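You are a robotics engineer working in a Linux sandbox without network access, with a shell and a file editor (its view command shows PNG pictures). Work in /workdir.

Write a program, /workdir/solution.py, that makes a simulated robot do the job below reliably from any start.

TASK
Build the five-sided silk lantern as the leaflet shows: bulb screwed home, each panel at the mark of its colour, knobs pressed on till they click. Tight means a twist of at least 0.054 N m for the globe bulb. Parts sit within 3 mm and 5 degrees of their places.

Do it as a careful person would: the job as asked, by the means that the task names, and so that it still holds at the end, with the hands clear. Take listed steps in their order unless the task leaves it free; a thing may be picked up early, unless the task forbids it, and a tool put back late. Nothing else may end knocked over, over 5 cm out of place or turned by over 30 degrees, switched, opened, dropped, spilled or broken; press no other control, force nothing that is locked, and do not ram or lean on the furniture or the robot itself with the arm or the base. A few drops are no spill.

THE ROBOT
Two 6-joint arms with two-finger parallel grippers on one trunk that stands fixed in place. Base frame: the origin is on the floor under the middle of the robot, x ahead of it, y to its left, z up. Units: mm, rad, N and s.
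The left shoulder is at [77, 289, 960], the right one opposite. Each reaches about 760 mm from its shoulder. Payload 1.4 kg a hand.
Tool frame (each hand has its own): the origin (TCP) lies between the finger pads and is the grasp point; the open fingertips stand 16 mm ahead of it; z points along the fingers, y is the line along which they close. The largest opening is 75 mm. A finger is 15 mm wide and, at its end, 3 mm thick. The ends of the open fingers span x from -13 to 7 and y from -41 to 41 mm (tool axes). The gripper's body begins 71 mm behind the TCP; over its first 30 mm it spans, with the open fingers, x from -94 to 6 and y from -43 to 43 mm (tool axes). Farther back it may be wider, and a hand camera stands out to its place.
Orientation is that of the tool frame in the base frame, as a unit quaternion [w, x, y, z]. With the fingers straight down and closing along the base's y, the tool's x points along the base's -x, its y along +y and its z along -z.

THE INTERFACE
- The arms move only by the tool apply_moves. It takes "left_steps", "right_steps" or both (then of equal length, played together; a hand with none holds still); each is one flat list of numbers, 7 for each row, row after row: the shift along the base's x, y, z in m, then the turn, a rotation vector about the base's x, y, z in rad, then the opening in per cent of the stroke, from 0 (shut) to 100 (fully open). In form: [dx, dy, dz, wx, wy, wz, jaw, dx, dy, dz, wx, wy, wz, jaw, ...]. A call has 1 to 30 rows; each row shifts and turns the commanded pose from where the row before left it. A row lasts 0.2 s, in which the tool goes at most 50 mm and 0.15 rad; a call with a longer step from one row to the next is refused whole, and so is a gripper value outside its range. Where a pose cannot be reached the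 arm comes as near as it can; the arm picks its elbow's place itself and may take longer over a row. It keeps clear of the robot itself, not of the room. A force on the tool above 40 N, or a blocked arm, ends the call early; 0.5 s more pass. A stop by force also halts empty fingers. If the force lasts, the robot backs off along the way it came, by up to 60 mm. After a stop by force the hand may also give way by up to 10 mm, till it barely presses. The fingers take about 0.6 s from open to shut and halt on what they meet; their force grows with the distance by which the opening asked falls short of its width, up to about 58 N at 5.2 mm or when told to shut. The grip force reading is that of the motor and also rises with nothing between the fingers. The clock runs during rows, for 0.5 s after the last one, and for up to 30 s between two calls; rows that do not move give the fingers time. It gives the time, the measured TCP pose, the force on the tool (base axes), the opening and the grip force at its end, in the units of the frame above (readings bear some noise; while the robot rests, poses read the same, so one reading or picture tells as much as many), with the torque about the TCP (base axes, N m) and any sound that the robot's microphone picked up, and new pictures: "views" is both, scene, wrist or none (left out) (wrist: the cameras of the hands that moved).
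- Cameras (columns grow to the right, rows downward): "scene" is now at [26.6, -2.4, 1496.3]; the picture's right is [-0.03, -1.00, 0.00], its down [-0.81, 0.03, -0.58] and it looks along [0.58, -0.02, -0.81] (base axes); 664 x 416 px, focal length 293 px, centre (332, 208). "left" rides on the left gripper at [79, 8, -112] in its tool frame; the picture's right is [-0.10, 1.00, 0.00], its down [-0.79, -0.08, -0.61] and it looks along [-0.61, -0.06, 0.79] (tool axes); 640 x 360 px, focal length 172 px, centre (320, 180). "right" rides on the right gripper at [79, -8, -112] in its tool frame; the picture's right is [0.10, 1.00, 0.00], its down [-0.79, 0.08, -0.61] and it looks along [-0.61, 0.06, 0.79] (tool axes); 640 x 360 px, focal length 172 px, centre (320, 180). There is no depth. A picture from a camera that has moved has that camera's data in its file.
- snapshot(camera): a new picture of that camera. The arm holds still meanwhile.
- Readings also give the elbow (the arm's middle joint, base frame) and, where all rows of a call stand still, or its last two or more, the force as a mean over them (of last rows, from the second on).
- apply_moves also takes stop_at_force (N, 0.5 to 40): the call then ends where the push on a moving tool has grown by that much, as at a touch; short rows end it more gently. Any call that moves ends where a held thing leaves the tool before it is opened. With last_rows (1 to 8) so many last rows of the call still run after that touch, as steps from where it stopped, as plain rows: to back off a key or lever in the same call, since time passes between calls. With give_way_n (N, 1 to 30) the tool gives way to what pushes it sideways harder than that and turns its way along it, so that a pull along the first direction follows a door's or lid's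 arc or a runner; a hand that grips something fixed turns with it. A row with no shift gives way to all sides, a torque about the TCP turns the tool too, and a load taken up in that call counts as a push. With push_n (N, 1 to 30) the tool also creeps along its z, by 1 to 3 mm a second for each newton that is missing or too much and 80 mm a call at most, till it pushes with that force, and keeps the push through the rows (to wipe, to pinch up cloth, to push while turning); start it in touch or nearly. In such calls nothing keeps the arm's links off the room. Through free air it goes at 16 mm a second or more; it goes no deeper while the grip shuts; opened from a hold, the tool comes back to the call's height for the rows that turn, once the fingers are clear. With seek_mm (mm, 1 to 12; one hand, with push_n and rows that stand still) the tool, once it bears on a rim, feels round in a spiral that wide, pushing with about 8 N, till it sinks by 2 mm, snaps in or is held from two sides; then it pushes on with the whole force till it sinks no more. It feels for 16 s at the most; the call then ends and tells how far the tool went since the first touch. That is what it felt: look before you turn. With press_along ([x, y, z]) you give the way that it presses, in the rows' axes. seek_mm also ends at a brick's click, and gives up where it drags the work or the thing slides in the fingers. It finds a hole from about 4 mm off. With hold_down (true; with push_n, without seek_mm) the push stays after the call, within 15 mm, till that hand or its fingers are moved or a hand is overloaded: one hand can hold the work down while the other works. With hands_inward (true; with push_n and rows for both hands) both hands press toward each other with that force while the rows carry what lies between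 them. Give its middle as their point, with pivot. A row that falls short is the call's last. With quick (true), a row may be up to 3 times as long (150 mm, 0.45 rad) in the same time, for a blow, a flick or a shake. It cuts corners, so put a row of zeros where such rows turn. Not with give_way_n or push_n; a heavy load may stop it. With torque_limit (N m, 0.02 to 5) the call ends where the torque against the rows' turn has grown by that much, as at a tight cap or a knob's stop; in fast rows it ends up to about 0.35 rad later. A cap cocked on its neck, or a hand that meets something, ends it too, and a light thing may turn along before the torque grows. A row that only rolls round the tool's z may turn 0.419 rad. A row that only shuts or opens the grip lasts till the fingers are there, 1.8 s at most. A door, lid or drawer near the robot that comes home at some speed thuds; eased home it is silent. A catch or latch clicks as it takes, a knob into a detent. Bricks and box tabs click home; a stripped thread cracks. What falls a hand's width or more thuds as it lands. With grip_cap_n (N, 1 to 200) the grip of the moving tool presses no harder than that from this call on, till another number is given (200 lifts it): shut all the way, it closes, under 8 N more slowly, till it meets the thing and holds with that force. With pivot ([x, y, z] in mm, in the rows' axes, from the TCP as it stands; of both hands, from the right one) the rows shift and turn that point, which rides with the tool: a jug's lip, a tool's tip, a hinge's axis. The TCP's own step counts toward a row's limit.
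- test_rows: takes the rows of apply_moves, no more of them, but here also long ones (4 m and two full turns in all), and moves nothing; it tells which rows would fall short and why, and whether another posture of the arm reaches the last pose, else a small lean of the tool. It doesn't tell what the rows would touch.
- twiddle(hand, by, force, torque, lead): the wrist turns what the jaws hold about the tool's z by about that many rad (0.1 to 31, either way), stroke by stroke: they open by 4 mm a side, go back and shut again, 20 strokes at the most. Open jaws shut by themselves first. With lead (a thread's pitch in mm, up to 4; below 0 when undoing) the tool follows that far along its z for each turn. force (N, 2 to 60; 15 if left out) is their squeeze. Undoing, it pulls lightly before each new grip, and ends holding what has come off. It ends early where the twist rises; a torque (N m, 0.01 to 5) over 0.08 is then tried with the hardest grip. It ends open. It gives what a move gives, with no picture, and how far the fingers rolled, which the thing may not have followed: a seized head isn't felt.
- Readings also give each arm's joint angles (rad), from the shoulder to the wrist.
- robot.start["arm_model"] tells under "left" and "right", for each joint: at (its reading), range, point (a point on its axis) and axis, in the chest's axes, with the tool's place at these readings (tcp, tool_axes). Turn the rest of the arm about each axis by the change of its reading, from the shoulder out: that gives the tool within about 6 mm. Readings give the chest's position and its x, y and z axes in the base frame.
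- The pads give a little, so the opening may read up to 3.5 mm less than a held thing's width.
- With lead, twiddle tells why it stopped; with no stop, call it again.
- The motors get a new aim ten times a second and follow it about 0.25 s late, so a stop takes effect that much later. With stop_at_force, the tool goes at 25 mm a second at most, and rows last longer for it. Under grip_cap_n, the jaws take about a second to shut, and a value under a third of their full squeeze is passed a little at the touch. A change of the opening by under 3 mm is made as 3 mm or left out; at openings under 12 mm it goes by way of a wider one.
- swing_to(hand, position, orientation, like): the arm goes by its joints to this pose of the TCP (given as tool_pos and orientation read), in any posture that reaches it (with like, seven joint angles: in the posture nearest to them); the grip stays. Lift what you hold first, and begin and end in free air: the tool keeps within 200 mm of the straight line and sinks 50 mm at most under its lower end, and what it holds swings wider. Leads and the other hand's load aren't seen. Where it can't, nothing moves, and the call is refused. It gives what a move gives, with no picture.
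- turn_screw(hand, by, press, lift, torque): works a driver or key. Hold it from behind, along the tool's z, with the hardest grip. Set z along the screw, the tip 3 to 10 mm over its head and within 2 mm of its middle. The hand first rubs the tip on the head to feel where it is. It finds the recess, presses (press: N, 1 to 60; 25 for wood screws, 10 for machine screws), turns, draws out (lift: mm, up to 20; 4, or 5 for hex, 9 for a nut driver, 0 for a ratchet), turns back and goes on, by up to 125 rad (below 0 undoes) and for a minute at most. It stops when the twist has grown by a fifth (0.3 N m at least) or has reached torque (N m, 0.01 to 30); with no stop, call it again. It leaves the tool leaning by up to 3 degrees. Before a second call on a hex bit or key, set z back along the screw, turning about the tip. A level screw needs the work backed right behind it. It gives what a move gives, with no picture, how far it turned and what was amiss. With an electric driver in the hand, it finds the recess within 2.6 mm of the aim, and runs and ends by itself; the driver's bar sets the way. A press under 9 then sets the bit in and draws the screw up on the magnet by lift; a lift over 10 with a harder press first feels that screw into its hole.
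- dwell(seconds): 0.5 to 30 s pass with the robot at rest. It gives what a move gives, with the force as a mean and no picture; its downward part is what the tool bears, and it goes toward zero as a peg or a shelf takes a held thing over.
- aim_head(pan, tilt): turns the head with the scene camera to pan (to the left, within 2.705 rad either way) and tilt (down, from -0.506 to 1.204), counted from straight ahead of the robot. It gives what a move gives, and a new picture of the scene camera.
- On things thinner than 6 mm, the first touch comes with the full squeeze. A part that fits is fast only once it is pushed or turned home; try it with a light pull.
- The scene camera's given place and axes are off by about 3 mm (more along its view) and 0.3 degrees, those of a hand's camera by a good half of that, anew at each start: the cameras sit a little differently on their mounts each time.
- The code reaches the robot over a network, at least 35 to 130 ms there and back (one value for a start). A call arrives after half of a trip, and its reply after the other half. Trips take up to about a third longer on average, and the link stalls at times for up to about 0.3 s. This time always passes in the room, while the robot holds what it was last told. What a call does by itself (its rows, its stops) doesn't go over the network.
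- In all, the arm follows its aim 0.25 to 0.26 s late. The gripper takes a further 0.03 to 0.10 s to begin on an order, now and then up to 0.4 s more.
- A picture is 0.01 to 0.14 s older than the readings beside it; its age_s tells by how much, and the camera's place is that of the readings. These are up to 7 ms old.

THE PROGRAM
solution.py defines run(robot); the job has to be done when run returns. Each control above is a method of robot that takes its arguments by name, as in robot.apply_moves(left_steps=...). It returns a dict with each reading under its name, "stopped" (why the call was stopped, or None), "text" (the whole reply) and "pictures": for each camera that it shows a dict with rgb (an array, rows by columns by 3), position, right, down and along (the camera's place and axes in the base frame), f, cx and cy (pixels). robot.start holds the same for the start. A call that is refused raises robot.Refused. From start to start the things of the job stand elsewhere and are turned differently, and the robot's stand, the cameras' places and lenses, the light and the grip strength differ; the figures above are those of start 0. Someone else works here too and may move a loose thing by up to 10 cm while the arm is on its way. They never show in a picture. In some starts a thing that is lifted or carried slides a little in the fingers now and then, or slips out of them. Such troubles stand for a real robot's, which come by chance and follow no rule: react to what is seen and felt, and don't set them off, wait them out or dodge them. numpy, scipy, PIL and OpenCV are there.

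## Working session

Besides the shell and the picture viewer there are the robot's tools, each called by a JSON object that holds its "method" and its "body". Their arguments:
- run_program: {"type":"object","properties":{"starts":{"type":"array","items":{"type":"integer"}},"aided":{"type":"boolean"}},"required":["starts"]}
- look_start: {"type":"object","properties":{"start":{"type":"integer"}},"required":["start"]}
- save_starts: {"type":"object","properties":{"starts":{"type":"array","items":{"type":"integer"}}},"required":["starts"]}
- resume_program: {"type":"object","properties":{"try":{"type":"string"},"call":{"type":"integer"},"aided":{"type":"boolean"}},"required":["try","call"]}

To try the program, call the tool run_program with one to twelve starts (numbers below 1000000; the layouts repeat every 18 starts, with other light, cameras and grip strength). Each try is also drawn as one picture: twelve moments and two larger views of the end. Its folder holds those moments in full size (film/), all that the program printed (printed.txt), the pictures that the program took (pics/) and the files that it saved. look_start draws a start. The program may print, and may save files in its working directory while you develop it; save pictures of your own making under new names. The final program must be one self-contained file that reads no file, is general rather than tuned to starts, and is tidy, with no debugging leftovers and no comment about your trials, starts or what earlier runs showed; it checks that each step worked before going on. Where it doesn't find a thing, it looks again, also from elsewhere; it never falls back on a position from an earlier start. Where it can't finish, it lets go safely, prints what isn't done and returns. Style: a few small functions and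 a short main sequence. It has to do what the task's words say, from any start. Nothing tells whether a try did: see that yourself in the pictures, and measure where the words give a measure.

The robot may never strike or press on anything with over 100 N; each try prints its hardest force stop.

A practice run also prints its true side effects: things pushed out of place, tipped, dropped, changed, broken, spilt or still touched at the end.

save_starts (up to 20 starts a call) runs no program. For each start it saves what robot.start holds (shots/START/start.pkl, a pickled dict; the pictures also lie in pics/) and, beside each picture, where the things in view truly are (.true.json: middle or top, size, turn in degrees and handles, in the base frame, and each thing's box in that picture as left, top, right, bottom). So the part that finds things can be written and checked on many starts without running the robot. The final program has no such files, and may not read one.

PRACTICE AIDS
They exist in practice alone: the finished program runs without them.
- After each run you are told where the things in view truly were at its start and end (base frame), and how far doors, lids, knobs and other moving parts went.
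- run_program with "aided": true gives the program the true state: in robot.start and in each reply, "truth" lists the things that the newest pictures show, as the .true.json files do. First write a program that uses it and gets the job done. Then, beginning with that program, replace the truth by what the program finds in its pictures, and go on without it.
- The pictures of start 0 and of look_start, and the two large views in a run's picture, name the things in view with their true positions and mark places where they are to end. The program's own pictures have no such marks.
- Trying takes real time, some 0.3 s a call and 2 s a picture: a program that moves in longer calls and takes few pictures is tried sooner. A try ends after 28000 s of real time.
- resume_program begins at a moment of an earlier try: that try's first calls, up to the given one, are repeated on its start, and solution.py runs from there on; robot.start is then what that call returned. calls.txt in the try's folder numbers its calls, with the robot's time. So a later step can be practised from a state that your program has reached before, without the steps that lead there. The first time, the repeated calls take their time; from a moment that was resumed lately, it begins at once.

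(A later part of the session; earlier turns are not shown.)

```bash
cd /workdir; cat src/p4_arm.py; cat src/p7_plan.py
```

```text
# ---------------------------------------------------------------- the arms

# For each joint: its stiffness (N mm/rad), and how far friction makes it trail its aim either way (rad).
STIFFNESS = np.array([80, 80, 70, 12, 12, 10]) * 1e3
SLACK = np.array([[-7, -23, -19, -10, -9, -10], [7, 23, 12, 10, 9, 10]]) * 1e-3
BACKLASH = 2.2e-3
# How far the six joints and the place of the whole arm may be off their readings.
OFFSET_DOUBT = np.r_[np.radians([1.5, 2.0, 2.0, 3.0, 2.5, 2.5]), 5.0, 5.0, 4.0]
GRAIN = np.repeat([0.1, rad(0.01)], 3)
STROKE = 75.0
MISHAPS = ("out of reach", "leant on something")


class Setback(Exception):
    """A step did not work out; if that is because a thing was not found at its place, this names it."""

    def __init__(self, text, astray=None):
        super().__init__(text)
        self.astray = astray


class Arm:
    """An arm, steered by joint angles; what its camera sees corrects the offsets of its joint readings."""

    def __init__(self, robot, name):
        self.robot, self.name, self.side = robot, name, 1 if name == "left" else -1
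        self.offsets, self.drift, self.owed = np.zeros(9), OFFSET_DOUBT ** 2, np.zeros(6)
        self.other = self.q = self.held = self.hold = self.planned_hold = self.hold_doubt = self.way_out = None
        self.read(robot.start)
        self.aim, self.push, self.jaw, self.adrift, self.clicked = self.q, 0.0, STROKE, True, False
        self.mount = inv(self.pose) @ Picture(robot.start["pictures"][name]).pose

    def call(self, control, **arguments):
        """Use a control and read both arms afresh, as even the one that rests creeps."""
        try:
            reply = getattr(self.robot, control)(**arguments)
        except self.robot.Refused as refusal:
            raise Setback("a call was refused: %s" % refusal)
        self.read(reply)
        self.other.read(reply)
        self.clicked |= any(sound in str(reply.get("heard")) for sound in ("snap", "click"))

    def read(self, reply):
        value = {key[len(self.name) + 1:]: v for key, v in reply.items() if key.startswith(self.name)}
        q = np.array(value["joint angles"])[JOINTS]
        q += np.linalg.pinv(jacobian(self.side, q)[:3]) @ (value["tool_pos"] - forward(self.side, q)[:3, 3])
        if self.q is not None:
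            q[0] = np.clip(self.q[0], q[0] - BACKLASH, q[0] + BACKLASH)
            moved = np.minimum(np.abs(q - self.q), 0.5)
            self.drift += np.r_[0.01 * moved + 0.0007 * (moved.max() > 0.002), np.full(3, 2.0 * moved.max())] ** 2
        self.q, self.opening, self.reply, self.picture = q, value["opening"], reply, None
        self.force, self.twist = np.array(value.get("mean force", value["wrist_force"])), value["wrist_torque"][2]
        self.correct(0.0)

    def correct(self, change):
        self.offsets = self.offsets + change
        if self.held:
            self.held.pose = self.pose @ self.hold

    @property
    def pose(self):
        return shift(*self.offsets[6:]) @ forward(self.side, self.q + self.offsets[:6])

    @property
    def grips(self):
        """Whether the opening is that of the part that should be in the fingers."""
        return abs(self.opening - self.held.kind.width) < min(3.0, self.held.kind.width / 2)

    def posture(self, pose):
        return inverse(self.side, shift(*-self.offsets[6:]) @ pose) - self.offsets[:6]

    def play(self, aims, jaw=None, rest=1, **options):
        """Send postures as rows, split where they are too far apart, and then some rows of rest."""
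        self.jaw = min(self.jaw if jaw is None else jaw, STROKE)
        aims = [self.aim, *np.clip(aims, LIMITS[0], LIMITS[1])]
        aims += aims[-1:] * rest
        twists = self.rounded(np.vstack([self.steps(a, b) for a, b in zip(aims, aims[1:])]))
        rows = np.c_[twists * [1e-3, 1e-3, 1e-3, 1, 1, 1], np.full(len(twists), self.jaw / STROKE * 100)]
        self.aim = aims[-1]
        for first in range(0, len(rows), 30):
            steps = {self.name + "_steps": np.ravel(rows[first:first + 30]).tolist()}
            self.call("apply_moves", **steps, **options)
            mishaps = [self.reply["stopped"], *(words for words in MISHAPS if words in self.reply["text"])]
            if any(mishaps):
                for arm in (self, self.other):
                    arm.aim, arm.push, arm.adrift = arm.q, 0.0, True
                raise Setback("the %s arm was stopped: %s" % (self.name, next(filter(None, mishaps))))

    def steps(self, a, b):
        for count in itertools.count(1):
            poses = forward(self.side, np.linspace(a, b, count + 1))
            twists = np.array([twist_to(*pair) for pair in zip(poses, poses[1:])])
            if np.all(np.linalg.norm(twists.reshape(-1, 2, 3), axis=2) < [48, 0.14]):
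                return twists

    def rounded(self, twists):
        """The robot rounds each row; carry what that loses on to the next one, or the commanded pose would wander."""
        exact = np.cumsum([self.owed, *twists], 0)
        sent = (exact / GRAIN).round() * GRAIN
        self.owed = exact[-1] - sent[-1]
        return np.diff(sent, axis=0)

    def anchor(self):
        """If the commanded pose is not known, as after a stop, command the arm afresh to where it is."""
        if self.adrift:
            self.aim, self.push, pose = self.q, 0.0, forward(self.side, self.q)
            x, y, z, w = Rotation.from_matrix(pose[:3, :3]).as_quat()
            with contextlib.suppress(Setback):
                self.call("swing_to", hand=self.name, position=pose[:3, 3].tolist(), orientation=[w, x, y, z],
                          like=np.insert(self.q, 2, 0.0).tolist())
                self.adrift = False

    def follow(self, postures, push=0.0, **options):
        """Pass through the postures, leading each joint by its friction, and bearing down with a push (N)."""
        give = -jacobian(self.side, self.q)[2] / STIFFNESS
        aims, lead, last = [], np.clip(self.aim - self.q - self.push * give, *(1.3 * SLACK)), self.q
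        for q, force in zip(postures, np.linspace(self.push, push, 4)[1:].tolist() + [push] * len(postures)):
            step = q - last
            least = SLACK * np.interp(np.abs(step), (0.003, 0.015), (0.55, 0.9))
            lead = np.clip(lead, np.where(step > 3e-4, least[1], -np.inf), np.where(step < -3e-4, least[0], np.inf))
            aims.append(q + lead + force * give)
            last = q
        aims[-1], self.push = last + lead + push * give, push
        self.play(aims, **options)

    def glide(self, goal, step=15.0, **options):
        """Move the tool along a straight line."""
        start = self.pose
        twist = twist_to(start, goal)
        count = int(max(np.linalg.norm(twist[:3]), 250 * np.linalg.norm(twist[3:])) / step) + 1
        self.follow([self.posture(nudged(start, twist * (k + 1) / count)) for k in range(count)], **options)

    def aside(self, twists, point):
        """Postures that shift a point sideways and turn it about the vertical, with the light joints alone."""
        joints = [0, 3, 4, 5]
        weights = np.array([1, 1, 0.1, 15, 15, 60])
        postures = np.tile(self.q, (len(twists), 1))
        rates = self.sway(point)[:, joints] * weights[:, None]
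        postures[:, joints] += np.linalg.lstsq(rates, (twists * weights).T, None)[0].T
        return postures

    def settle(self, goal, within=0.7, tip=np.zeros(3), tries=4, by_dip=False):
        """Correct sideways until a point that rides with the tool is over its goal, or would dip onto it."""
        for _ in range(tries):
            miss, arc = twist_to(self.pose @ shift(*tip), goal @ shift(*tip)), self.sway(place(self.pose, tip))[:, 1]
            miss -= miss[2] * (arc / arc[2] if by_dip else np.eye(6)[2])
            if np.linalg.norm(miss[:2]) < within and abs(miss[5]) < 0.015 * within:
                return
            self.follow(self.aside(miss[None], place(self.pose, tip)))

    def dip(self, depth):
        """Lower or raise the tool by the shoulder alone; friction keeps the other joints just where they are."""
        goal, aim, self.push = self.pose[2, 3] - depth, self.q + 0.3 * (self.aim - self.q), 0.0
        aim[1] = self.q[1] + (0.02 if depth > 0 else -0.014)
        for _ in range(3):
            aim[1] += (goal - self.pose[2, 3]) / jacobian(self.side, self.q)[2, 1]
            self.play(np.linspace(self.aim, aim, 4)[1:])
            if (self.pose[2, 3] - goal) * np.sign(depth) < 1.5 or self.force[2] * np.sign(depth) > 3.5:
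                return

    def stir(self, goal, tip, radius, yaw, push):
        """Bear down lightly and move the tip round its goal in widening loops, so that it finds its hole."""
        phase = np.linspace(0, 1, 28)
        size = np.abs(np.sin(math.pi * phase ** 1.5)) ** 0.7
        loops = np.sin(np.outer(phase, [22, 17, 0, 0, 0, 13]) + [0, 1, 0, 0, 0, 0]) * [radius, radius, 0, 0, 0, yaw]
        miss = twist_to(self.pose @ shift(*tip), goal @ shift(*tip)) * [1, 1, 0, 0, 0, 1]
        self.follow(self.aside(miss + size[:, None] * loops, place(self.pose, tip)), push)

    def bear(self, push):
        self.follow([self.q] * 4, push, rest=2)

    def grip(self, opening, **options):
        self.play([self.aim], jaw=opening, rest=4, **options)

    def withdraw(self):
        """Leave a tight place by the way that was noted on going in."""
        way_out, self.way_out = self.way_out, None
        if way_out is not None:
            self.glide(way_out, 12)

    def look(self):
        self.picture = self.picture or Picture(self.robot.snapshot(camera=self.name)["pictures"][self.name])
        self.picture.pose = self.pose @ self.mount
        return self.picture

    def calibrate(self):
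        """Learn just how the camera sits on the hand, from where it sees the open fingers."""
        picture = self.look()
        doubt = spread((1.5, 1.5, 1.5, 0.12, 0.12, 0.12), picture.pose, self.pose)
        fit = locate(picture, (), finger_edges(), self.pose, doubt, 0.7)
        if fit.share > 0.35:
            self.mount = inv(fit.pose) @ picture.pose

    def sway(self, point):
        """How a change of the offsets moves a frame at this point that rides with the tool."""
        rates = np.c_[jacobian(self.side, self.q + self.offsets[:6]), np.eye(6, 3)]
        return np.r_[rates[:3] + np.cross(rates[3:].T, point - self.pose[:3, 3]).T, rates[3:]]


# ---------------------------------------------------------------- choosing an arm and a grasp

# Where a hand halts on its way to a grasp or a seat (mm), and the cost of setting a part down on the way.
STAND_OFF, CLOSE, HOVER = 55.0, 38.0, 28.0
DETOUR = 2.5
Move = namedtuple("Move", "cost arm grasp start end")


def in_lantern(pose):
    return pose[2, 3] > TABLE + DECK - 3


def in_hand(room, part):
    return any(arm.held is part for arm in room.arms)


def lift_from(pose, kind):
    """How far a part has to rise to come clear of where it stands."""
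    return kind.entry + 8 if in_lantern(pose) else kind.lift


def holding_costs(room, arm, part, poses, grasps):
    """How awkward it is to take or leave a part, for each of its poses and each grasp; the trunk should not hide it."""
    kind, tools, lift = part.kind, poses[:, None] @ grasps, lift_from(poses[0], part.kind)
    eyes = place(tools @ shift(z=-CLOSE), arm.mount[:3, 3])
    costs = 3.0 * hidden(eyes.reshape(-1, 3), poses[0, :3, 3], TRUNK.solids(np.eye(4))).reshape(tools.shape[:2])
    yielding = [panel for panel in room.panels if kind is SILKS and not panel.seated]
    for stage, opening, most in ((raised(tools, lift), kind.width, np.inf), (tools, kind.opening, np.inf),
                                 (tools, kind.width, np.inf), (tools @ shift(z=-STAND_OFF), kind.opening, np.inf),
                                 (raised(tools, lift + 20), kind.width, 3.0)):
        fair = np.isfinite(costs)
        costs[fair] += np.minimum(room.cost(arm, stage[fair], opening, but=[part, *yielding]), most) / 4
    return costs


def best_move(room, part, start, ends):
    """The least awkward way to take a part to one of the ends in one grasp, or in the one that it is held in."""
    moves, kind, holders = [], part.kind, [arm for arm in room.arms if arm.held is part and start is part.pose]
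    ends = (np.reshape(ends, (-1, 1, 4, 4)) @ kind.turns).reshape(-1, 4, 4)
    for arm in holders or [arm for arm in room.arms if arm.held in (None, part)]:
        grasps = inv(arm.hold)[None] if holders else kind.grasps
        picks = np.zeros((1, 1)) if holders else holding_costs(room, arm, part, start @ kind.turns, grasps)
        puts = holding_costs(room, arm, part, ends, grasps)
        costs = picks.min(0) + puts.min(0)
        k = costs.argmin()
        turned = start @ kind.turns[picks[:, k].argmin()]
        moves.append(Move(costs[k], arm, grasps[k], turned, ends[puts[:, k].argmin()]))
    return min(moves, key=lambda move: move.cost)


def vacant(room, host, seats):
    seated = [thing for thing in room.things if thing.seated]
    return [at for at in seats if not any(near(thing.pose, host.pose @ at, 6, 360) for thing in seated)]


def bore(room, post):
    return post.rack.pose @ POST_BORES[room.posts.index(post)]


def can_swivel(part):
    return part.kind is POSTS and part.on is part.rack and not part.tumbled


def stops(room, part, toppled=False):
    """Poses in which a part can be left to be taken anew: a panel between other posts, a post in its bore in the rack,
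    anything else on open table between the arms."""
    if part.kind is SILKS:
        return [room.base.pose @ at for at in vacant(room, room.base, [side(k) for k in range(5)])]
    if part.kind is POSTS:
        return part.pose @ turn(2, np.radians([-90, -60, 60, 90])) if can_swivel(part) else bore(room, part) @ spins(12)
    points, chosen = box_corners(range(230, 580, 20), range(-160, 500, 20), [TABLE]), []
    gaps = table_gaps(room, points, [part]) - np.ptp(part.shape.corners) / 2
    costs = np.hypot(points[:, 0], np.abs(points[:, 1]) + 300) - 4 * np.minimum(gaps, 45)
    for k in costs.argsort():
        if gaps[k] > 10 and all(np.linalg.norm(points[k] - other) > 90 for other in chosen):
            chosen.append(points[k])
    rest = AWAY @ LYING_KNOB if toppled else part.unfound[0]
    rest = shift(*-place(rest, np.mean(part.shape.corners, 0))[:2]) @ rest
    return [upright((*point[:2], 0), rad(yaw)) @ rest
            for point in chosen[:4] for yaw in range(0, 360, 60 if rest[2, 2] < 0.9 else 360)]


def next_move(room, part, seats):
    """The move to a seat if one grasp will do, else the move to a stop on the way.

    A knob that has toppled, or may have on its pin, is stood on the table first, and a grasp that has failed time and
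    again is given up."""
    toppled = part.kind is KNOBS and part.pose[2, 2] < 0.5
    to_table = toppled or part.kind is KNOBS and part.on is not None and room.setbacks > 1
    seats = stops(room, part) if to_table else seats
    direct = best_move(room, part, part.pose, seats)
    ways = [(direct.cost + 10 * (in_hand(room, part) and room.setbacks % 2 == 0), direct)]
    for stop in stops(room, part, toppled) if ways[0][0] > DETOUR + 1 else []:
        first = best_move(room, part, part.pose, stop)
        ways.append((DETOUR + first.cost + best_move(room, part, stop, seats).cost, first))
    cost, move = min(ways, key=lambda way: way[0])
    if cost == np.inf:
        raise Setback("no grasp takes the %s to its place" % part.name, None if move.arm.held else part)
    return move, move is direct and not to_table


def imagine(room, gone, added):
    """The room without some things and with some others, to plan in."""
    then = copy.copy(room)
    then.things = [thing for thing in room.things if thing not in gone] + added
    return then


def crowded(room, pose):
    """The knobs that the finished lantern, in this pose, would keep the hands from."""
    then = imagine(room, room.things, [Thing("lantern", LANTERN, pose)])
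    return [knob for knob in room.knobs if near(knob.pose, pose, 260, 360) and all(
        holding_costs(then, arm, knob, knob.pose @ KNOBS.turns, KNOBS.grasps).min() > 0.7 for arm in room.arms)]


def mark(room, panel):
    return side(room.marks.index(panel.name.split()[0]))


def panel_costs(room, pose):
    """How awkward it would be to set each panel, with the base in this pose and the posts in it."""
    then = imagine(room, room.posts, [Thing("post", POST, pose @ corner(k)) for k in range(5)])
    return [best_move(then, panel, panel.pose, pose @ mark(room, panel)).cost for panel in room.panels]


def slides(room, facing):
    """Costs and ends of the free slides that leave the base at this angle to the right shoulder, best first.

    The right arm should reach all the base's sides, and the left all its corners."""
    here, shares = room.base.pose[:3, 3], np.linspace(0.2, 1, 9)
    edge = np.vstack([np.linspace(*polygon(5, 106)[[k - 1, k]], 9) for k in range(5)])
    points = box_corners(range(280, 560, 8), range(-220, 120, 8), [TABLE])
    points = np.r_[[here], points[table_gaps(room, points, [room.base]) > 65]]
    right, left = (np.linalg.norm(points[:, :2] - shoulder(sign)[:2], axis=1) for sign in (-1, 1))
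    costs = np.maximum(right - 345, 0) + 0.7 * np.maximum(left - 510, 0) + 0.1 * np.linalg.norm(points - here, axis=1)
    for point, cost in zip(points[costs.argsort()], np.sort(costs)):
        swing = wrapped(heading(shoulder(-1) - point) + facing - heading(room.base.pose[:3, 0]))
        if abs(swing) < rad(105):
            poses = np.array([nudged(room.base.pose, share * np.r_[point - here, 0, 0, swing]) for share in shares])
            gaps = table_gaps(room, place(poses, edge), [room.base], overhang=20).min(1)
            if np.all(gaps > 12 * shares):
                yield cost / 50 + abs(swing), poses[-1]


def work_place(room):
    """Where the base is best slid to. An arm cannot lean towards a side that lies square to it, so none may."""
    def awkwardness(option):
        cost, pose = option
        panels = [panel_costs(room, pose @ turn(2, rad(off))) for off in (-3, 0, 3)]
        return cost + np.minimum(panels, 12).sum() / 2 + len(crowded(room, pose))

    options = [(6.0, room.base.pose)]
    for k, angle in itertools.product(range(5), (-25.5, -20, 20, 25.5)):
        options += itertools.islice(slides(room, k * FIFTH + rad(angle)), 1)
    return min(options, key=awkwardness)[1]
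```

```bash
cd /workdir; cat src/p6_survey.py; cat src/p3_parts.py; cat dev/util.py
```

```text
# ---------------------------------------------------------------- finding the parts

AWAY = upright((5000, 0, TABLE))
# How clearly each thing has to show to count as found, and the factor on that for "beyond doubt".
CLEAR = {"base": 0.25, "ring": 0.35, "panel rack": 0.05, "post rack": 0.12, "post": 0.2, "bulb": 0.25, "holder": 0.12,
         "knob": 0.27}
WARY = 1.5
Find = namedtuple("Find", "clarity pose")


def stock(room):
    """Enter all the things of the job, as yet far away."""
    room.base = room.add("base", BASE, AWAY, FIRM, BASES)
    room.ring = room.add("ring", RING, AWAY, kind=RINGS)
    rack = room.add("panel rack", PANEL_RACK, AWAY)
    room.panels = [room.add("panel", PANELS["silk"], AWAY @ slot, (0.5, 1, 0.3, 3, 0.2, 1), SILKS, rack)
                   for slot in PANEL_SLOTS]
    rack = room.add("post rack", POST_RACK, AWAY)
    room.posts = [room.add("post", POST, AWAY @ bore, (1, 1, 0.3, 2, 2, 1), POSTS, rack) for bore in POST_BORES]
    room.bulb = room.add("bulb", BULB, AWAY @ LYING_BULB, (5, 5, 0.2, 0.1, 0.5, 8), BULBS)
    room.holder = room.add("holder", HOLDER, AWAY)
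    room.knobs = [room.add("knob", KNOB, AWAY, (4, 4, 0.1, 0.05, 0.05, 6), KNOBS) for _ in range(5)]


def missing(room):
    return [thing for thing in room.things if thing.on is None and thing.pose[0, 3] > 2000]


def head_picture(room, pan=0.0, tilt=1.0):
    for arm in room.arms:
        room.park(arm)
    return Picture(room.robot.aim_head(pan=pan, tilt=tilt)["pictures"]["scene"])


def best_fit(picture, shape, poses, others=(), blanks=(), play=(5, 5, 0.1, 0.05, 0.05, 4)):
    """The best pose near any of these, and how clearly the shape shows there.

    Places where it would be mostly hidden count for less, and so do those that have drawn a blank."""
    found = [Find(0.0, AWAY)]
    for pose in poses:
        fit = locate(picture, others, shape, pose, spread(play), 0.7, 2)
        outline = shape.outline(fit.pose, picture.eye, others)
        clarity = fit.share * scores(picture, outline, fit.pose[:3, 3], np.zeros((1, 6)), (1.5, 2.5))[0]
        clarity *= min(2 * len(outline[0]) / len(shape.outline(fit.pose, picture.eye)[0]), 1)
        found.append(Find(clarity * 0.7 ** sum(near(fit.pose, blank, 12, 360) for blank in blanks), fit.pose))
    return max(found, key=lambda find: find.clarity)


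def find_table(room, picture):
    """Find the leaflet, and from it the table's corner and the furniture."""
    cells = [upright((x, y, TABLE), rad(yaw)) for x in range(350, 900, 100) for y in range(50, 750, 100)
             for yaw in range(-18, 19, 6)]
    leaflet = best_fit(picture, LEAFLET, scan(picture, LEAFLET, cells, 10)[:4]).pose
    doubt = spread((12, 15, 0.1, 0.05, 0.05, 2))
    room.table = locate(picture, TRUNK.solids(np.eye(4), 5), TABLE_TOP, leaflet @ shift(-342, 25), doubt).pose
    room.furniture += [Thing("leaflet", LEAFLET_STAND, leaflet), Thing("furniture", furniture_shape(), room.table)]


def table_gaps(room, points, but=(), overhang=0.0):
    """How far points on the table are from its edges and from other things."""
    x, y, _ = np.moveaxis(place(inv(room.table), points), -1, 0)
    gaps = [thing.shape.distance(thing.pose, points + 8 * UP)
            for thing in room.things + room.furniture if thing not in but]
    return np.min([*gaps, x + 22 + overhang, 18 - y], 0)


def spot(room, thing, picture):
    """Search the free and open part of the work place for a thing."""
    def allowed(cell, shifts):
        points = place(cell, middle) + shifts
        return (table_gaps(room, points * [1, 1, 0] + TABLE * UP, family) > 12) & ~hidden(points, picture.eye, known)

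    rest, middle = shift(*-thing.pose[:2, 3]) @ thing.pose, np.mean(thing.shape.corners, 0)
    yaws = range(0, 360, 12) if rest[2, 2] < 0.9 else [0] if thing.shape in (KNOB, HOLDER) else range(-35, 36, 7)
    family = room.family(thing)
    known = room.solids(*family, *[other for other in room.things if other.root in missing(room)], grow=5)
    shape, others = room.whole(thing), room.solids(*family) + TRUNK.solids(np.eye(4))
    cells = [upright(place(room.table, (x, y, -TABLE)), rad(yaw)) @ rest
             for x in range(30, 400, 100) for y in range(-30, -1000, -100) for yaw in yaws]
    poses = scan(picture, shape, cells, 4 if np.ptp(thing.shape.corners) < 100 else 8, allowed)
    middles = np.array([place(pose, middle) for pose in poses])
    varied = [pose for k, pose in enumerate(poses) if (np.linalg.norm(middles[:k] - middles[k], axis=1) < 30).sum() < 3]
    return best_fit(picture, shape, varied[:6], others, room.blanks)


def believe(room, thing, find, caution=1.0):
    """Take a find for the thing's place if it is clear enough."""
    clear = find.clarity > caution * CLEAR[thing.name]
    if clear and not near(find.pose, thing.pose, 10, 4):
        room.move(thing, find.pose)
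    return clear


def colour_votes(room, arm, thing, patch):
    """How much the open part of a patch of points on a thing looks like each of the five colours."""
    picture, points = arm.look(), place(thing.pose, patch)
    pixels = picture.pixels(points[~hidden(points, picture.eye, room.solids(thing, grow=1.5))])
    return np.array([picture.likeness(LAYER[colour], pixels).sum() for colour in COLOURS]) / max(len(pixels), 10)


def matched(votes):
    """A different colour for each of five patches."""
    merits = {order: np.sqrt(votes)[range(5), order].sum() for order in itertools.permutations(range(5))}
    second, best = sorted(merits, key=merits.get)[-2:]
    if merits[best] < merits[second] + 0.25:
        raise Setback("the colours are not clear")
    return [COLOURS[k] for k in best]


def survey(room):
    """Find the furniture and the loose things; the base and the racks have to be known before the hands go near."""
    picture = head_picture(room)
    if not room.things:
        find_table(room, picture)
        stock(room)
    for thing in missing(room):
        if not believe(room, thing, spot(room, thing, picture)) and thing.name in ("base", "panel rack", "post rack"):
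            search(room, thing)


# ---------------------------------------------------------------- the parts (origins on their undersides)

TABLE, DECK, SOCKET_TOP, HOLE_RADIUS = 740.0, 34.2, 60.0, 72.2
POST_HEIGHT, PIN_LENGTH, TENON_LENGTH = 111.7, 18.2, 14.0
PANEL_HEIGHT, RING_HEIGHT, GLOBE_HEIGHT, KNOB_HEIGHT = 110.0, 10.0, 44.5, 10.2
BULB_CAUGHT, BULB_HOME = 51.5, 46.0
KEY = np.array([[-5.4, -6.3, 0], [1.0, -6.3, 0], [8.35, 0, 0], [1.0, 6.3, 0], [-5.4, 6.3, 0]])


def corner(k):
    return turn(2, k * FIFTH) @ shift(HOLE_RADIUS, 0, DECK)


def side(k):
    """Frame in the middle between posts k and k + 1, with x along the side."""
    return turn(2, (k + 0.5) * FIFTH) @ shift(HOLE_RADIUS * math.cos(FIFTH / 2), 0, DECK) @ turn(2, math.pi / 2)


def base_shape():
    shape = Shape().face(polygon(5, 95.06, DECK), "wood")
    for k in range(5):
        shape.face([*polygon(5, 95.06, 16.3)[[k - 1, k]], DECK * UP + polygon(5, 95.06)[k]], "pine", sides=[0])
        shape.face(place(side(k), rectangle((-16, 16), (-16.6, -7.2))), "wood", cut_out=True, sides=(1, 2, 3))
        shape.face(place(corner(k), KEY), "wood", cut_out=True)
    shape.body(np.r_[polygon(5, 95.06), polygon(5, 95.06, DECK)]).body(np.r_[polygon(5, 106), polygon(5, 106, 16)])
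    return shape.turned((DECK, 18.5), (SOCKET_TOP + 1, 16))


def post_shape():
    tip = POST_HEIGHT + PIN_LENGTH - 2.9
    shape = Shape().cone((0, 11.3), (POST_HEIGHT, 11.3), "walnut", 4).rim(0, 11.3, "walnut", 56)
    shape.cone((POST_HEIGHT, 2.9), (tip, 2.9), "brass", 2).rim(POST_HEIGHT, 2.9, "brass", 16).ball(tip, 2.9, "brass")
    for groove, lip in itertools.product((-126, 126), (-1, 1)):
        strip = [[11.3, 0, 0], [11.3, lip, 0], [11.3, lip, POST_HEIGHT], [11.3, 0, POST_HEIGHT]]
        shape.face(place(turn(2, rad(groove + 12.8 * lip)), strip[::lip]), "walnut", 8, sides=[3])
    return shape.turned((-TENON_LENGTH, 6), (0, 6))


def post_top_shape():
    """The top of a post, in which its grooves make two notches; it may glare, so its colour tells nothing."""
    rim, notch = polygon(20, 11.3, POST_HEIGHT), rectangle((11, 5), (-2.5, 2.5), POST_HEIGHT)
    outline = np.r_[rim[:7], place(turn(2, rad(126)), notch), rim[8:13], place(turn(2, rad(-126)), notch), rim[14:]]
    return Shape().face(outline, "any", 1.2).turned((POST_HEIGHT + 0.5, 3.4), (POST_HEIGHT + PIN_LENGTH, 3.4))


def ring_shape():
    shape = Shape()
    for hole in polygon(5, HOLE_RADIUS, RING_HEIGHT):
        shape.face(polygon(8, 3.9) + hole, "wood", cut_out=True)
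    shape.plain = True
    for k in range(5):
        shape.prism(np.r_[polygon(5, 93.0)[[k - 1, k]], polygon(5, 50.2)[[k, k - 1]]], RING_HEIGHT, "pine")
    return shape


def bulb_shape(material):
    shape = Shape(plain=True).ball(GLOBE_HEIGHT, 20.5, material).cone((12.9, 9.8), (35, 17.8), material, 2.5)
    return shape.rim(12.9, 9.8, material).turned((1.3, 6.65), (12.9, 6.65))


def panel_rack_shape():
    shape = Shape().prism(rectangle((-46, 46), (-95.7, 95.7)), 23, "pine")
    for y, end in itertools.product(range(-72, 73, 36), spins(2)):
        shape.face(place(end, rectangle((36, 46), (y - 3, y + 3), 23)), "pine", cut_out=True, sides=(0, 2))
        mouth = [[46, y - 3, 6], [46, y + 3, 6], [46, y + 3, 23], [46, y - 3, 23]]
        shape.face(place(end, mouth), "pine", cut_out=True, sides=(0, 1, 3))
    return shape


def gripper_shape(opening):
    """The fingers and the body of a hand, in the tool frame."""
    shape = Shape().body(box_corners((-96, 10), (-50, 50), (-200, -68)))
    for sign in (-1, 1):
        sections = [box_corners((back, 7), sign * (opening / 2 + np.array(faces)), [z])
                    for z, back, faces in ((17, -9, (1, 3)), (-10, -26, (2, 9)), (-70, -94, (6, 26)))]
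        shape.body(np.vstack(sections[:2])).body(np.vstack(sections[1:]))
    return shape


def trunk_shape():
    shape = Shape().body(box_corners((-300, 160), (-430, 430), (600, 860)))
    for y in (-300, 300):
        shape.body(np.r_[polygon(12, 58, 800), polygon(12, 58, 1015)] + [60, y, 0])
    return shape


def finger_edges():
    """The outline of the open fingers as the hand's camera sees them."""
    edge = np.array([[-37.5, 37.5, -30.6], [-8.55, 37.5, 11.4], [6, 41.35, 12.4], [6, 43.95, -6.6], [6, 55.9, -36.6]])
    return Shape().face(edge[::-1], "black", 2, sides=(0, 1, 3)).face(edge * [1, -1, 1], "black", 2, sides=(0, 2, 3))


def furniture_shape():
    """What stands round the work place, from the front left corner of the table's green top."""
    shape = Shape()
    for xs, ys, height in (((135, 700), (17, 600), 122), ((290, 700), (60, 600), 270),
                           ((360, 700), (-495, -1500), 270), ((0, 360), (-960, -1500), 110)):
        shape.body(box_corners(xs, ys, (0, height)))
    return shape


BASE, POST, POST_TOP, RING, BULB = base_shape(), post_shape(), post_top_shape(), ring_shape(), bulb_shape("glass")
BARE_BULB = bulb_shape("any").cone((1.3, 6.65), (12, 6.65), "any", 2).rim(1.3, 6.65, "any")
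HOLDER = Shape(plain=True).prism(polygon(20, 25.5), 15, "gold", 9)
KNOB = Shape(plain=True).ball(KNOB_HEIGHT, 9.7, "polish").cone((0, 7.8), (4, 8.3), "polish", 1.5).rim(0, 7.8, "polish")
PANELS = {colour: Shape(plain=True).prism(rectangle((-37, 37), (-2, 2)), PANEL_HEIGHT, colour, 4)
          for colour in (*COLOURS, "silk")}
LEAFLET = Shape().face([[0, 0, 0], [0, -425, 0], [155, -425, 260], [155, 0, 260]], "white", 6)
LEAFLET_STAND = Shape().body([[x, y, z] for y in (5, -430) for x, z in ((-5, 0), (145, 265), (300, 0), (300, 265))])
TABLE_TOP = Shape().face(rectangle((0, 330), (-700, 0)), "wood", 6, cut_out=True, sides=(2, 3))
TABLE_TOP.face(rectangle((327, 400), (-640, -502)), "white", 2, sides=(2, 3))
POST_RACK = Shape().prism(rectangle((-27.5, 27.5), (-115, 115)), 30, "pine")
PANEL_RACK, TRUNK = panel_rack_shape(), trunk_shape()
LANTERN = Shape().body(np.r_[polygon(5, 112), polygon(5, 100, DECK + POST_HEIGHT + RING_HEIGHT + 2 * KNOB_HEIGHT)])
POST_BORES = [shift(0, 45 * k, 18) @ turn(2, math.pi) for k in range(2, -3, -1)]
LEANING_POSTS = np.array([shift(z=tilt / 3) @ along(axis) for tilt, count in ((0, 1), (13, 6), (26, 12))
                          for axis in polygon(count, math.tan(rad(tilt)), 1)])
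PANEL_SLOTS = [shift(0, 36 * k, 6) for k in range(2, -3, -1)]
LYING_BULB = shift(z=5.5) @ turn(1, rad(70.5))
LYING_KNOB = shift(z=9.7) @ turn(1, rad(81)) @ shift(z=-KNOB_HEIGHT)

# How a sort of part is handled:
#   grasps, turns             tool poses in its frame, and the turns that leave it the same
#   opening, width, squeeze   the opening before the grip, the opening in it, and the cap on its force
#   lift, entry, tip          how far it is lifted, at what height over its seat it starts to go in, and with what tip
#   slip, side_slip           how far off in the fingers the hand's own camera and the other hand's may find it, where
#                             they can tell (mm and degrees in the tool's axes)
Kind = namedtuple("Kind", "grasps turns opening width squeeze lift entry tip slip side_slip",
                  defaults=(200, 0, 0, 0.0, None, None))
BASES = Kind(hand_poses((0, 0, 55), range(0, 360, 12), range(0, 31, 10)), spins(1), opening=56, width=31.5)
BULBS = Kind(np.array([hand_pose(GLOBE_HEIGHT * UP, 0, rad(lean)) @ turn(2, rad(roll)) @ shift(z=-6)
                       for roll in range(-24, 25, 12) for lean in range(-100, 101, 10) if abs(roll * lean) <= 1500]),
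             spins(24), opening=54, width=38.8, squeeze=25, lift=50, entry=8.5,
             slip=(2, 1, 1.5, 4, 2.5, 4), side_slip=(2, 1, 2, 1, 12, 1))
POSTS = Kind(hand_poses((0, 0, 100), range(0, 360, 6), range(0, 41, 10)),
             spins(1), opening=36, width=21.6, lift=50, entry=TENON_LENGTH, tip=-TENON_LENGTH,
             slip=(2.5, 0.6, 0.2, 0.3, 4, 1), side_slip=(4, 0.5, 4, 0.3, 4, 1))
SILKS = Kind(np.concatenate([hand_poses((x, 0, z), [0], range(-10, 51, 10)) for x in (0, -10, 10) for z in (92, 82)]),
             spins(2), opening=20, width=3.0, lift=100, entry=POST_HEIGHT, side_slip=(5, 0.4, 5, 0.2, 4, 0.3))
RINGS = Kind(np.array([side(0) @ shift(z=-DECK + 2 + 6 * abs(pose[2, 0])) @ pose @ shift(z=-16)
                       for pose in hand_poses((0, 0, 0), (0, 180), range(-20, 31, 10))]),
             spins(5), opening=54, width=33.6, lift=40, entry=PIN_LENGTH, slip=(2.5, 1.5, 2.5, 2, 6, 1.5))
KNOBS = Kind(hand_poses((0, 0, KNOB_HEIGHT), [0], range(-130, 131, 10)) @ shift(z=-10.7),
             spins(24), opening=34, width=17.5, lift=40, entry=PIN_LENGTH - RING_HEIGHT,
             slip=(1.5, 0.6, 0.2, 0.2, 0.2, 0.1))


import sys,glob,pickle,os,json,time
_src=''.join(open(f).read() for f in sorted(glob.glob('/workdir/src/p*.py')))
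exec(compile(_src,'src','exec'))
np.set_printoptions(precision=2,suppress=True,linewidth=180)
def overlay(pic,items,sc=3,box=None,gamma=0.7,rad=6):
    im=cv2.resize((255*(pic.rgb[:,:,::-1]/255.)**gamma).astype(np.uint8),None,fx=sc,fy=sc,interpolation=cv2.INTER_CUBIC)
    for k,P in enumerate(items):
        if isinstance(P,tuple): P=P[0].outline(P[1],pic.eye,P[2] if len(P)>2 else ())[0]
        for u in pic.pixels(np.array(P,float).reshape(-1,3)):
            if np.all(np.abs(u)<5000): cv2.circle(im,tuple(((u+.5)*sc*8-4).astype(int)),rad,[(0,255,0),(0,0,255),(255,255,0),(255,0,255)][k%4],-1,cv2.LINE_AA,3)
    if box is not None: box=[int(max(b,0)) for b in box]; im=im[box[1]*sc:box[3]*sc,box[0]*sc:box[2]*sc]
    return im
def sheet(ims,cols,name='/workdir/tmp/a.png'):
    H=max(i.shape[0] for i in ims); W=max(i.shape[1] for i in ims); rows=(len(ims)+cols-1)//cols
    g=np.zeros((rows*H,cols*W,3),np.uint8)
    for k,i in enumerate(ims): g[k//cols*H:k//cols*H+i.shape[0],k%cols*W:k%cols*W+i.shape[1]]=i
    cv2.imwrite(name,g)
def load(n):
    n,_,s=str(n).partition(':'); return pickle.load(open(glob.glob(f'/workdir/runs/{int(n):03d}_start{s or "*"}/log.pkl')[0],'rb'))
def truth_base(t): return upright(t['centre'],rad(t['yaw']+90))@shift(-10.13,0,-30)
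def shots(n):
    out=[]
    last={}
    for r in load(n):
        last.update({k:v for k,v in r.items() if k.endswith('opening')})
        if 'cam' in r:
            p=Picture(r['pictures'][r['arm']]); p.pose=r['cam']; p.r=r; p.tool=r['tool']; p.occ=gripper_shape(last[r['arm']+'_opening']).solids(r['tool'],1.0); out.append(p)
    return out
def fitparams(fn,par,views,free,reaches=(3,2,1.5,1.5,1.2,1.2),sig=(3,3,3,2,2,2),verbose=True):
    """views: list of [pic, pose, others]; poses are refitted (weak prior); par dict; free names"""
    n=len(free); exp=[v[1].copy() for v in views]
    for reach in reaches:
        H=np.eye(n)*1e-2; g=np.zeros(n); keepers=[]; tot=0; ok=0; ss=0
        S=fn(**par); Sd=[fn(**{**par,k:par[k]+1e-3}) for k in free]
        for v,e in zip(views,exp):
            pic,P,oth=v; pts,tan,lay=S.outline(P,pic.eye,oth); px,nr=pic.outward(pts,tan); keep=pic.contains(px)
            D=[]
            for s in Sd:
                p2=s.outline(P,pic.eye,oth)[0]
                if len(p2)!=len(pts):
                    from scipy.spatial import cKDTree; p2=p2[cKDTree(p2).query(pts)[1]]
                D.append((((pic.pixels(p2)-px)*nr).sum(1)/1e-3).clip(-20,20))
            D=np.array(D).T[keep]
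            f=Fit.__new__(Fit); f.pose=P; A,gap,ql,_=f.measure(pic,oth,S,reach); A=A[:,:6]
            w=(ql>0.08)/(1+(gap/(0.4*reach))**2)**2/0.25
            pr=np.linalg.inv(spread(sig)); Hpp=A.T*w@A+pr; bp=A.T@(w*gap)+pr@twist_to(P,e); Hpd=A.T*w@D
            Hi=np.linalg.inv(Hpp); H+=D.T*w@D-Hpd.T@Hi@Hpd; g+=D.T@(w*gap)-Hpd.T@Hi@bp; keepers.append((Hi,bp,Hpd))
            good=(ql>0.08)&(np.abs(gap)<0.6); tot+=len(gap); ok+=good.sum(); ss+=(gap[good]**2).sum()
        d=np.linalg.solve(H,g)
        for k,x in zip(free,d): par[k]+=x
        for v,(Hi,bp,Hpd) in zip(views,keepers): v[1]=nudged(v[1],Hi@(bp-Hpd@d))
    if verbose: print({k:(round(float(par[k]),2),round(float(s),2)) for k,s in zip(free,np.sqrt(np.diag(np.linalg.inv(H))))},ok,tot,round((ss/max(ok,1))**.5,2))
    return par
def probe(pic,pts):
    px=pic.pixels(np.array(pts,float)).round().astype(int); return np.array(tones(cv2.blur(pic.rgb,(3,3))[px[:,1],px[:,0]])).T

def picture_of(r,cam=None):
    d=dict(list(r['pictures'].values())[0]); d['rgb']=cv2.imdecode(d['rgb'],1); p=Picture(d)
    if cam is not None: p.pose=cam
    return p
def cases(run,key=''):
    for r in load(run):
        for c in r.get('refit',[]):
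            if key in c['tag']:
                get=lambda n: globals()[n] if isinstance(n,str) else globals()[n[0]][n[1]]
                yield dict(c,n=r['n'],pic=picture_of(r,c['cam']),shape=Group(*[(get(n),at) for n,at in c['members']]),others=[o.astype(float) for o in c['others']],truth=r.get('truth'))
if os.path.exists('/workdir/tmp/a.png'): os.remove('/workdir/tmp/a.png')
def ck_room(run,tag):
    import io,zlib,base64
    L=load(run); st=[r['ck'][tag] for r in L if tag in r.get('ck',{})][-1]
    named={k:v for k,v in globals().items() if isinstance(v,(Shape,Kind))}; named.update({('PANELS',c):s for c,s in PANELS.items()}); named.update(robot=None,reply=None,none=None)
    class U(pickle.Unpickler):
        def persistent_load(s,k): return globals()[k[1]] if k[0]=='class' else named[k]
    return U(io.BytesIO(zlib.decompress(base64.b85decode(st[1])))).load()
```

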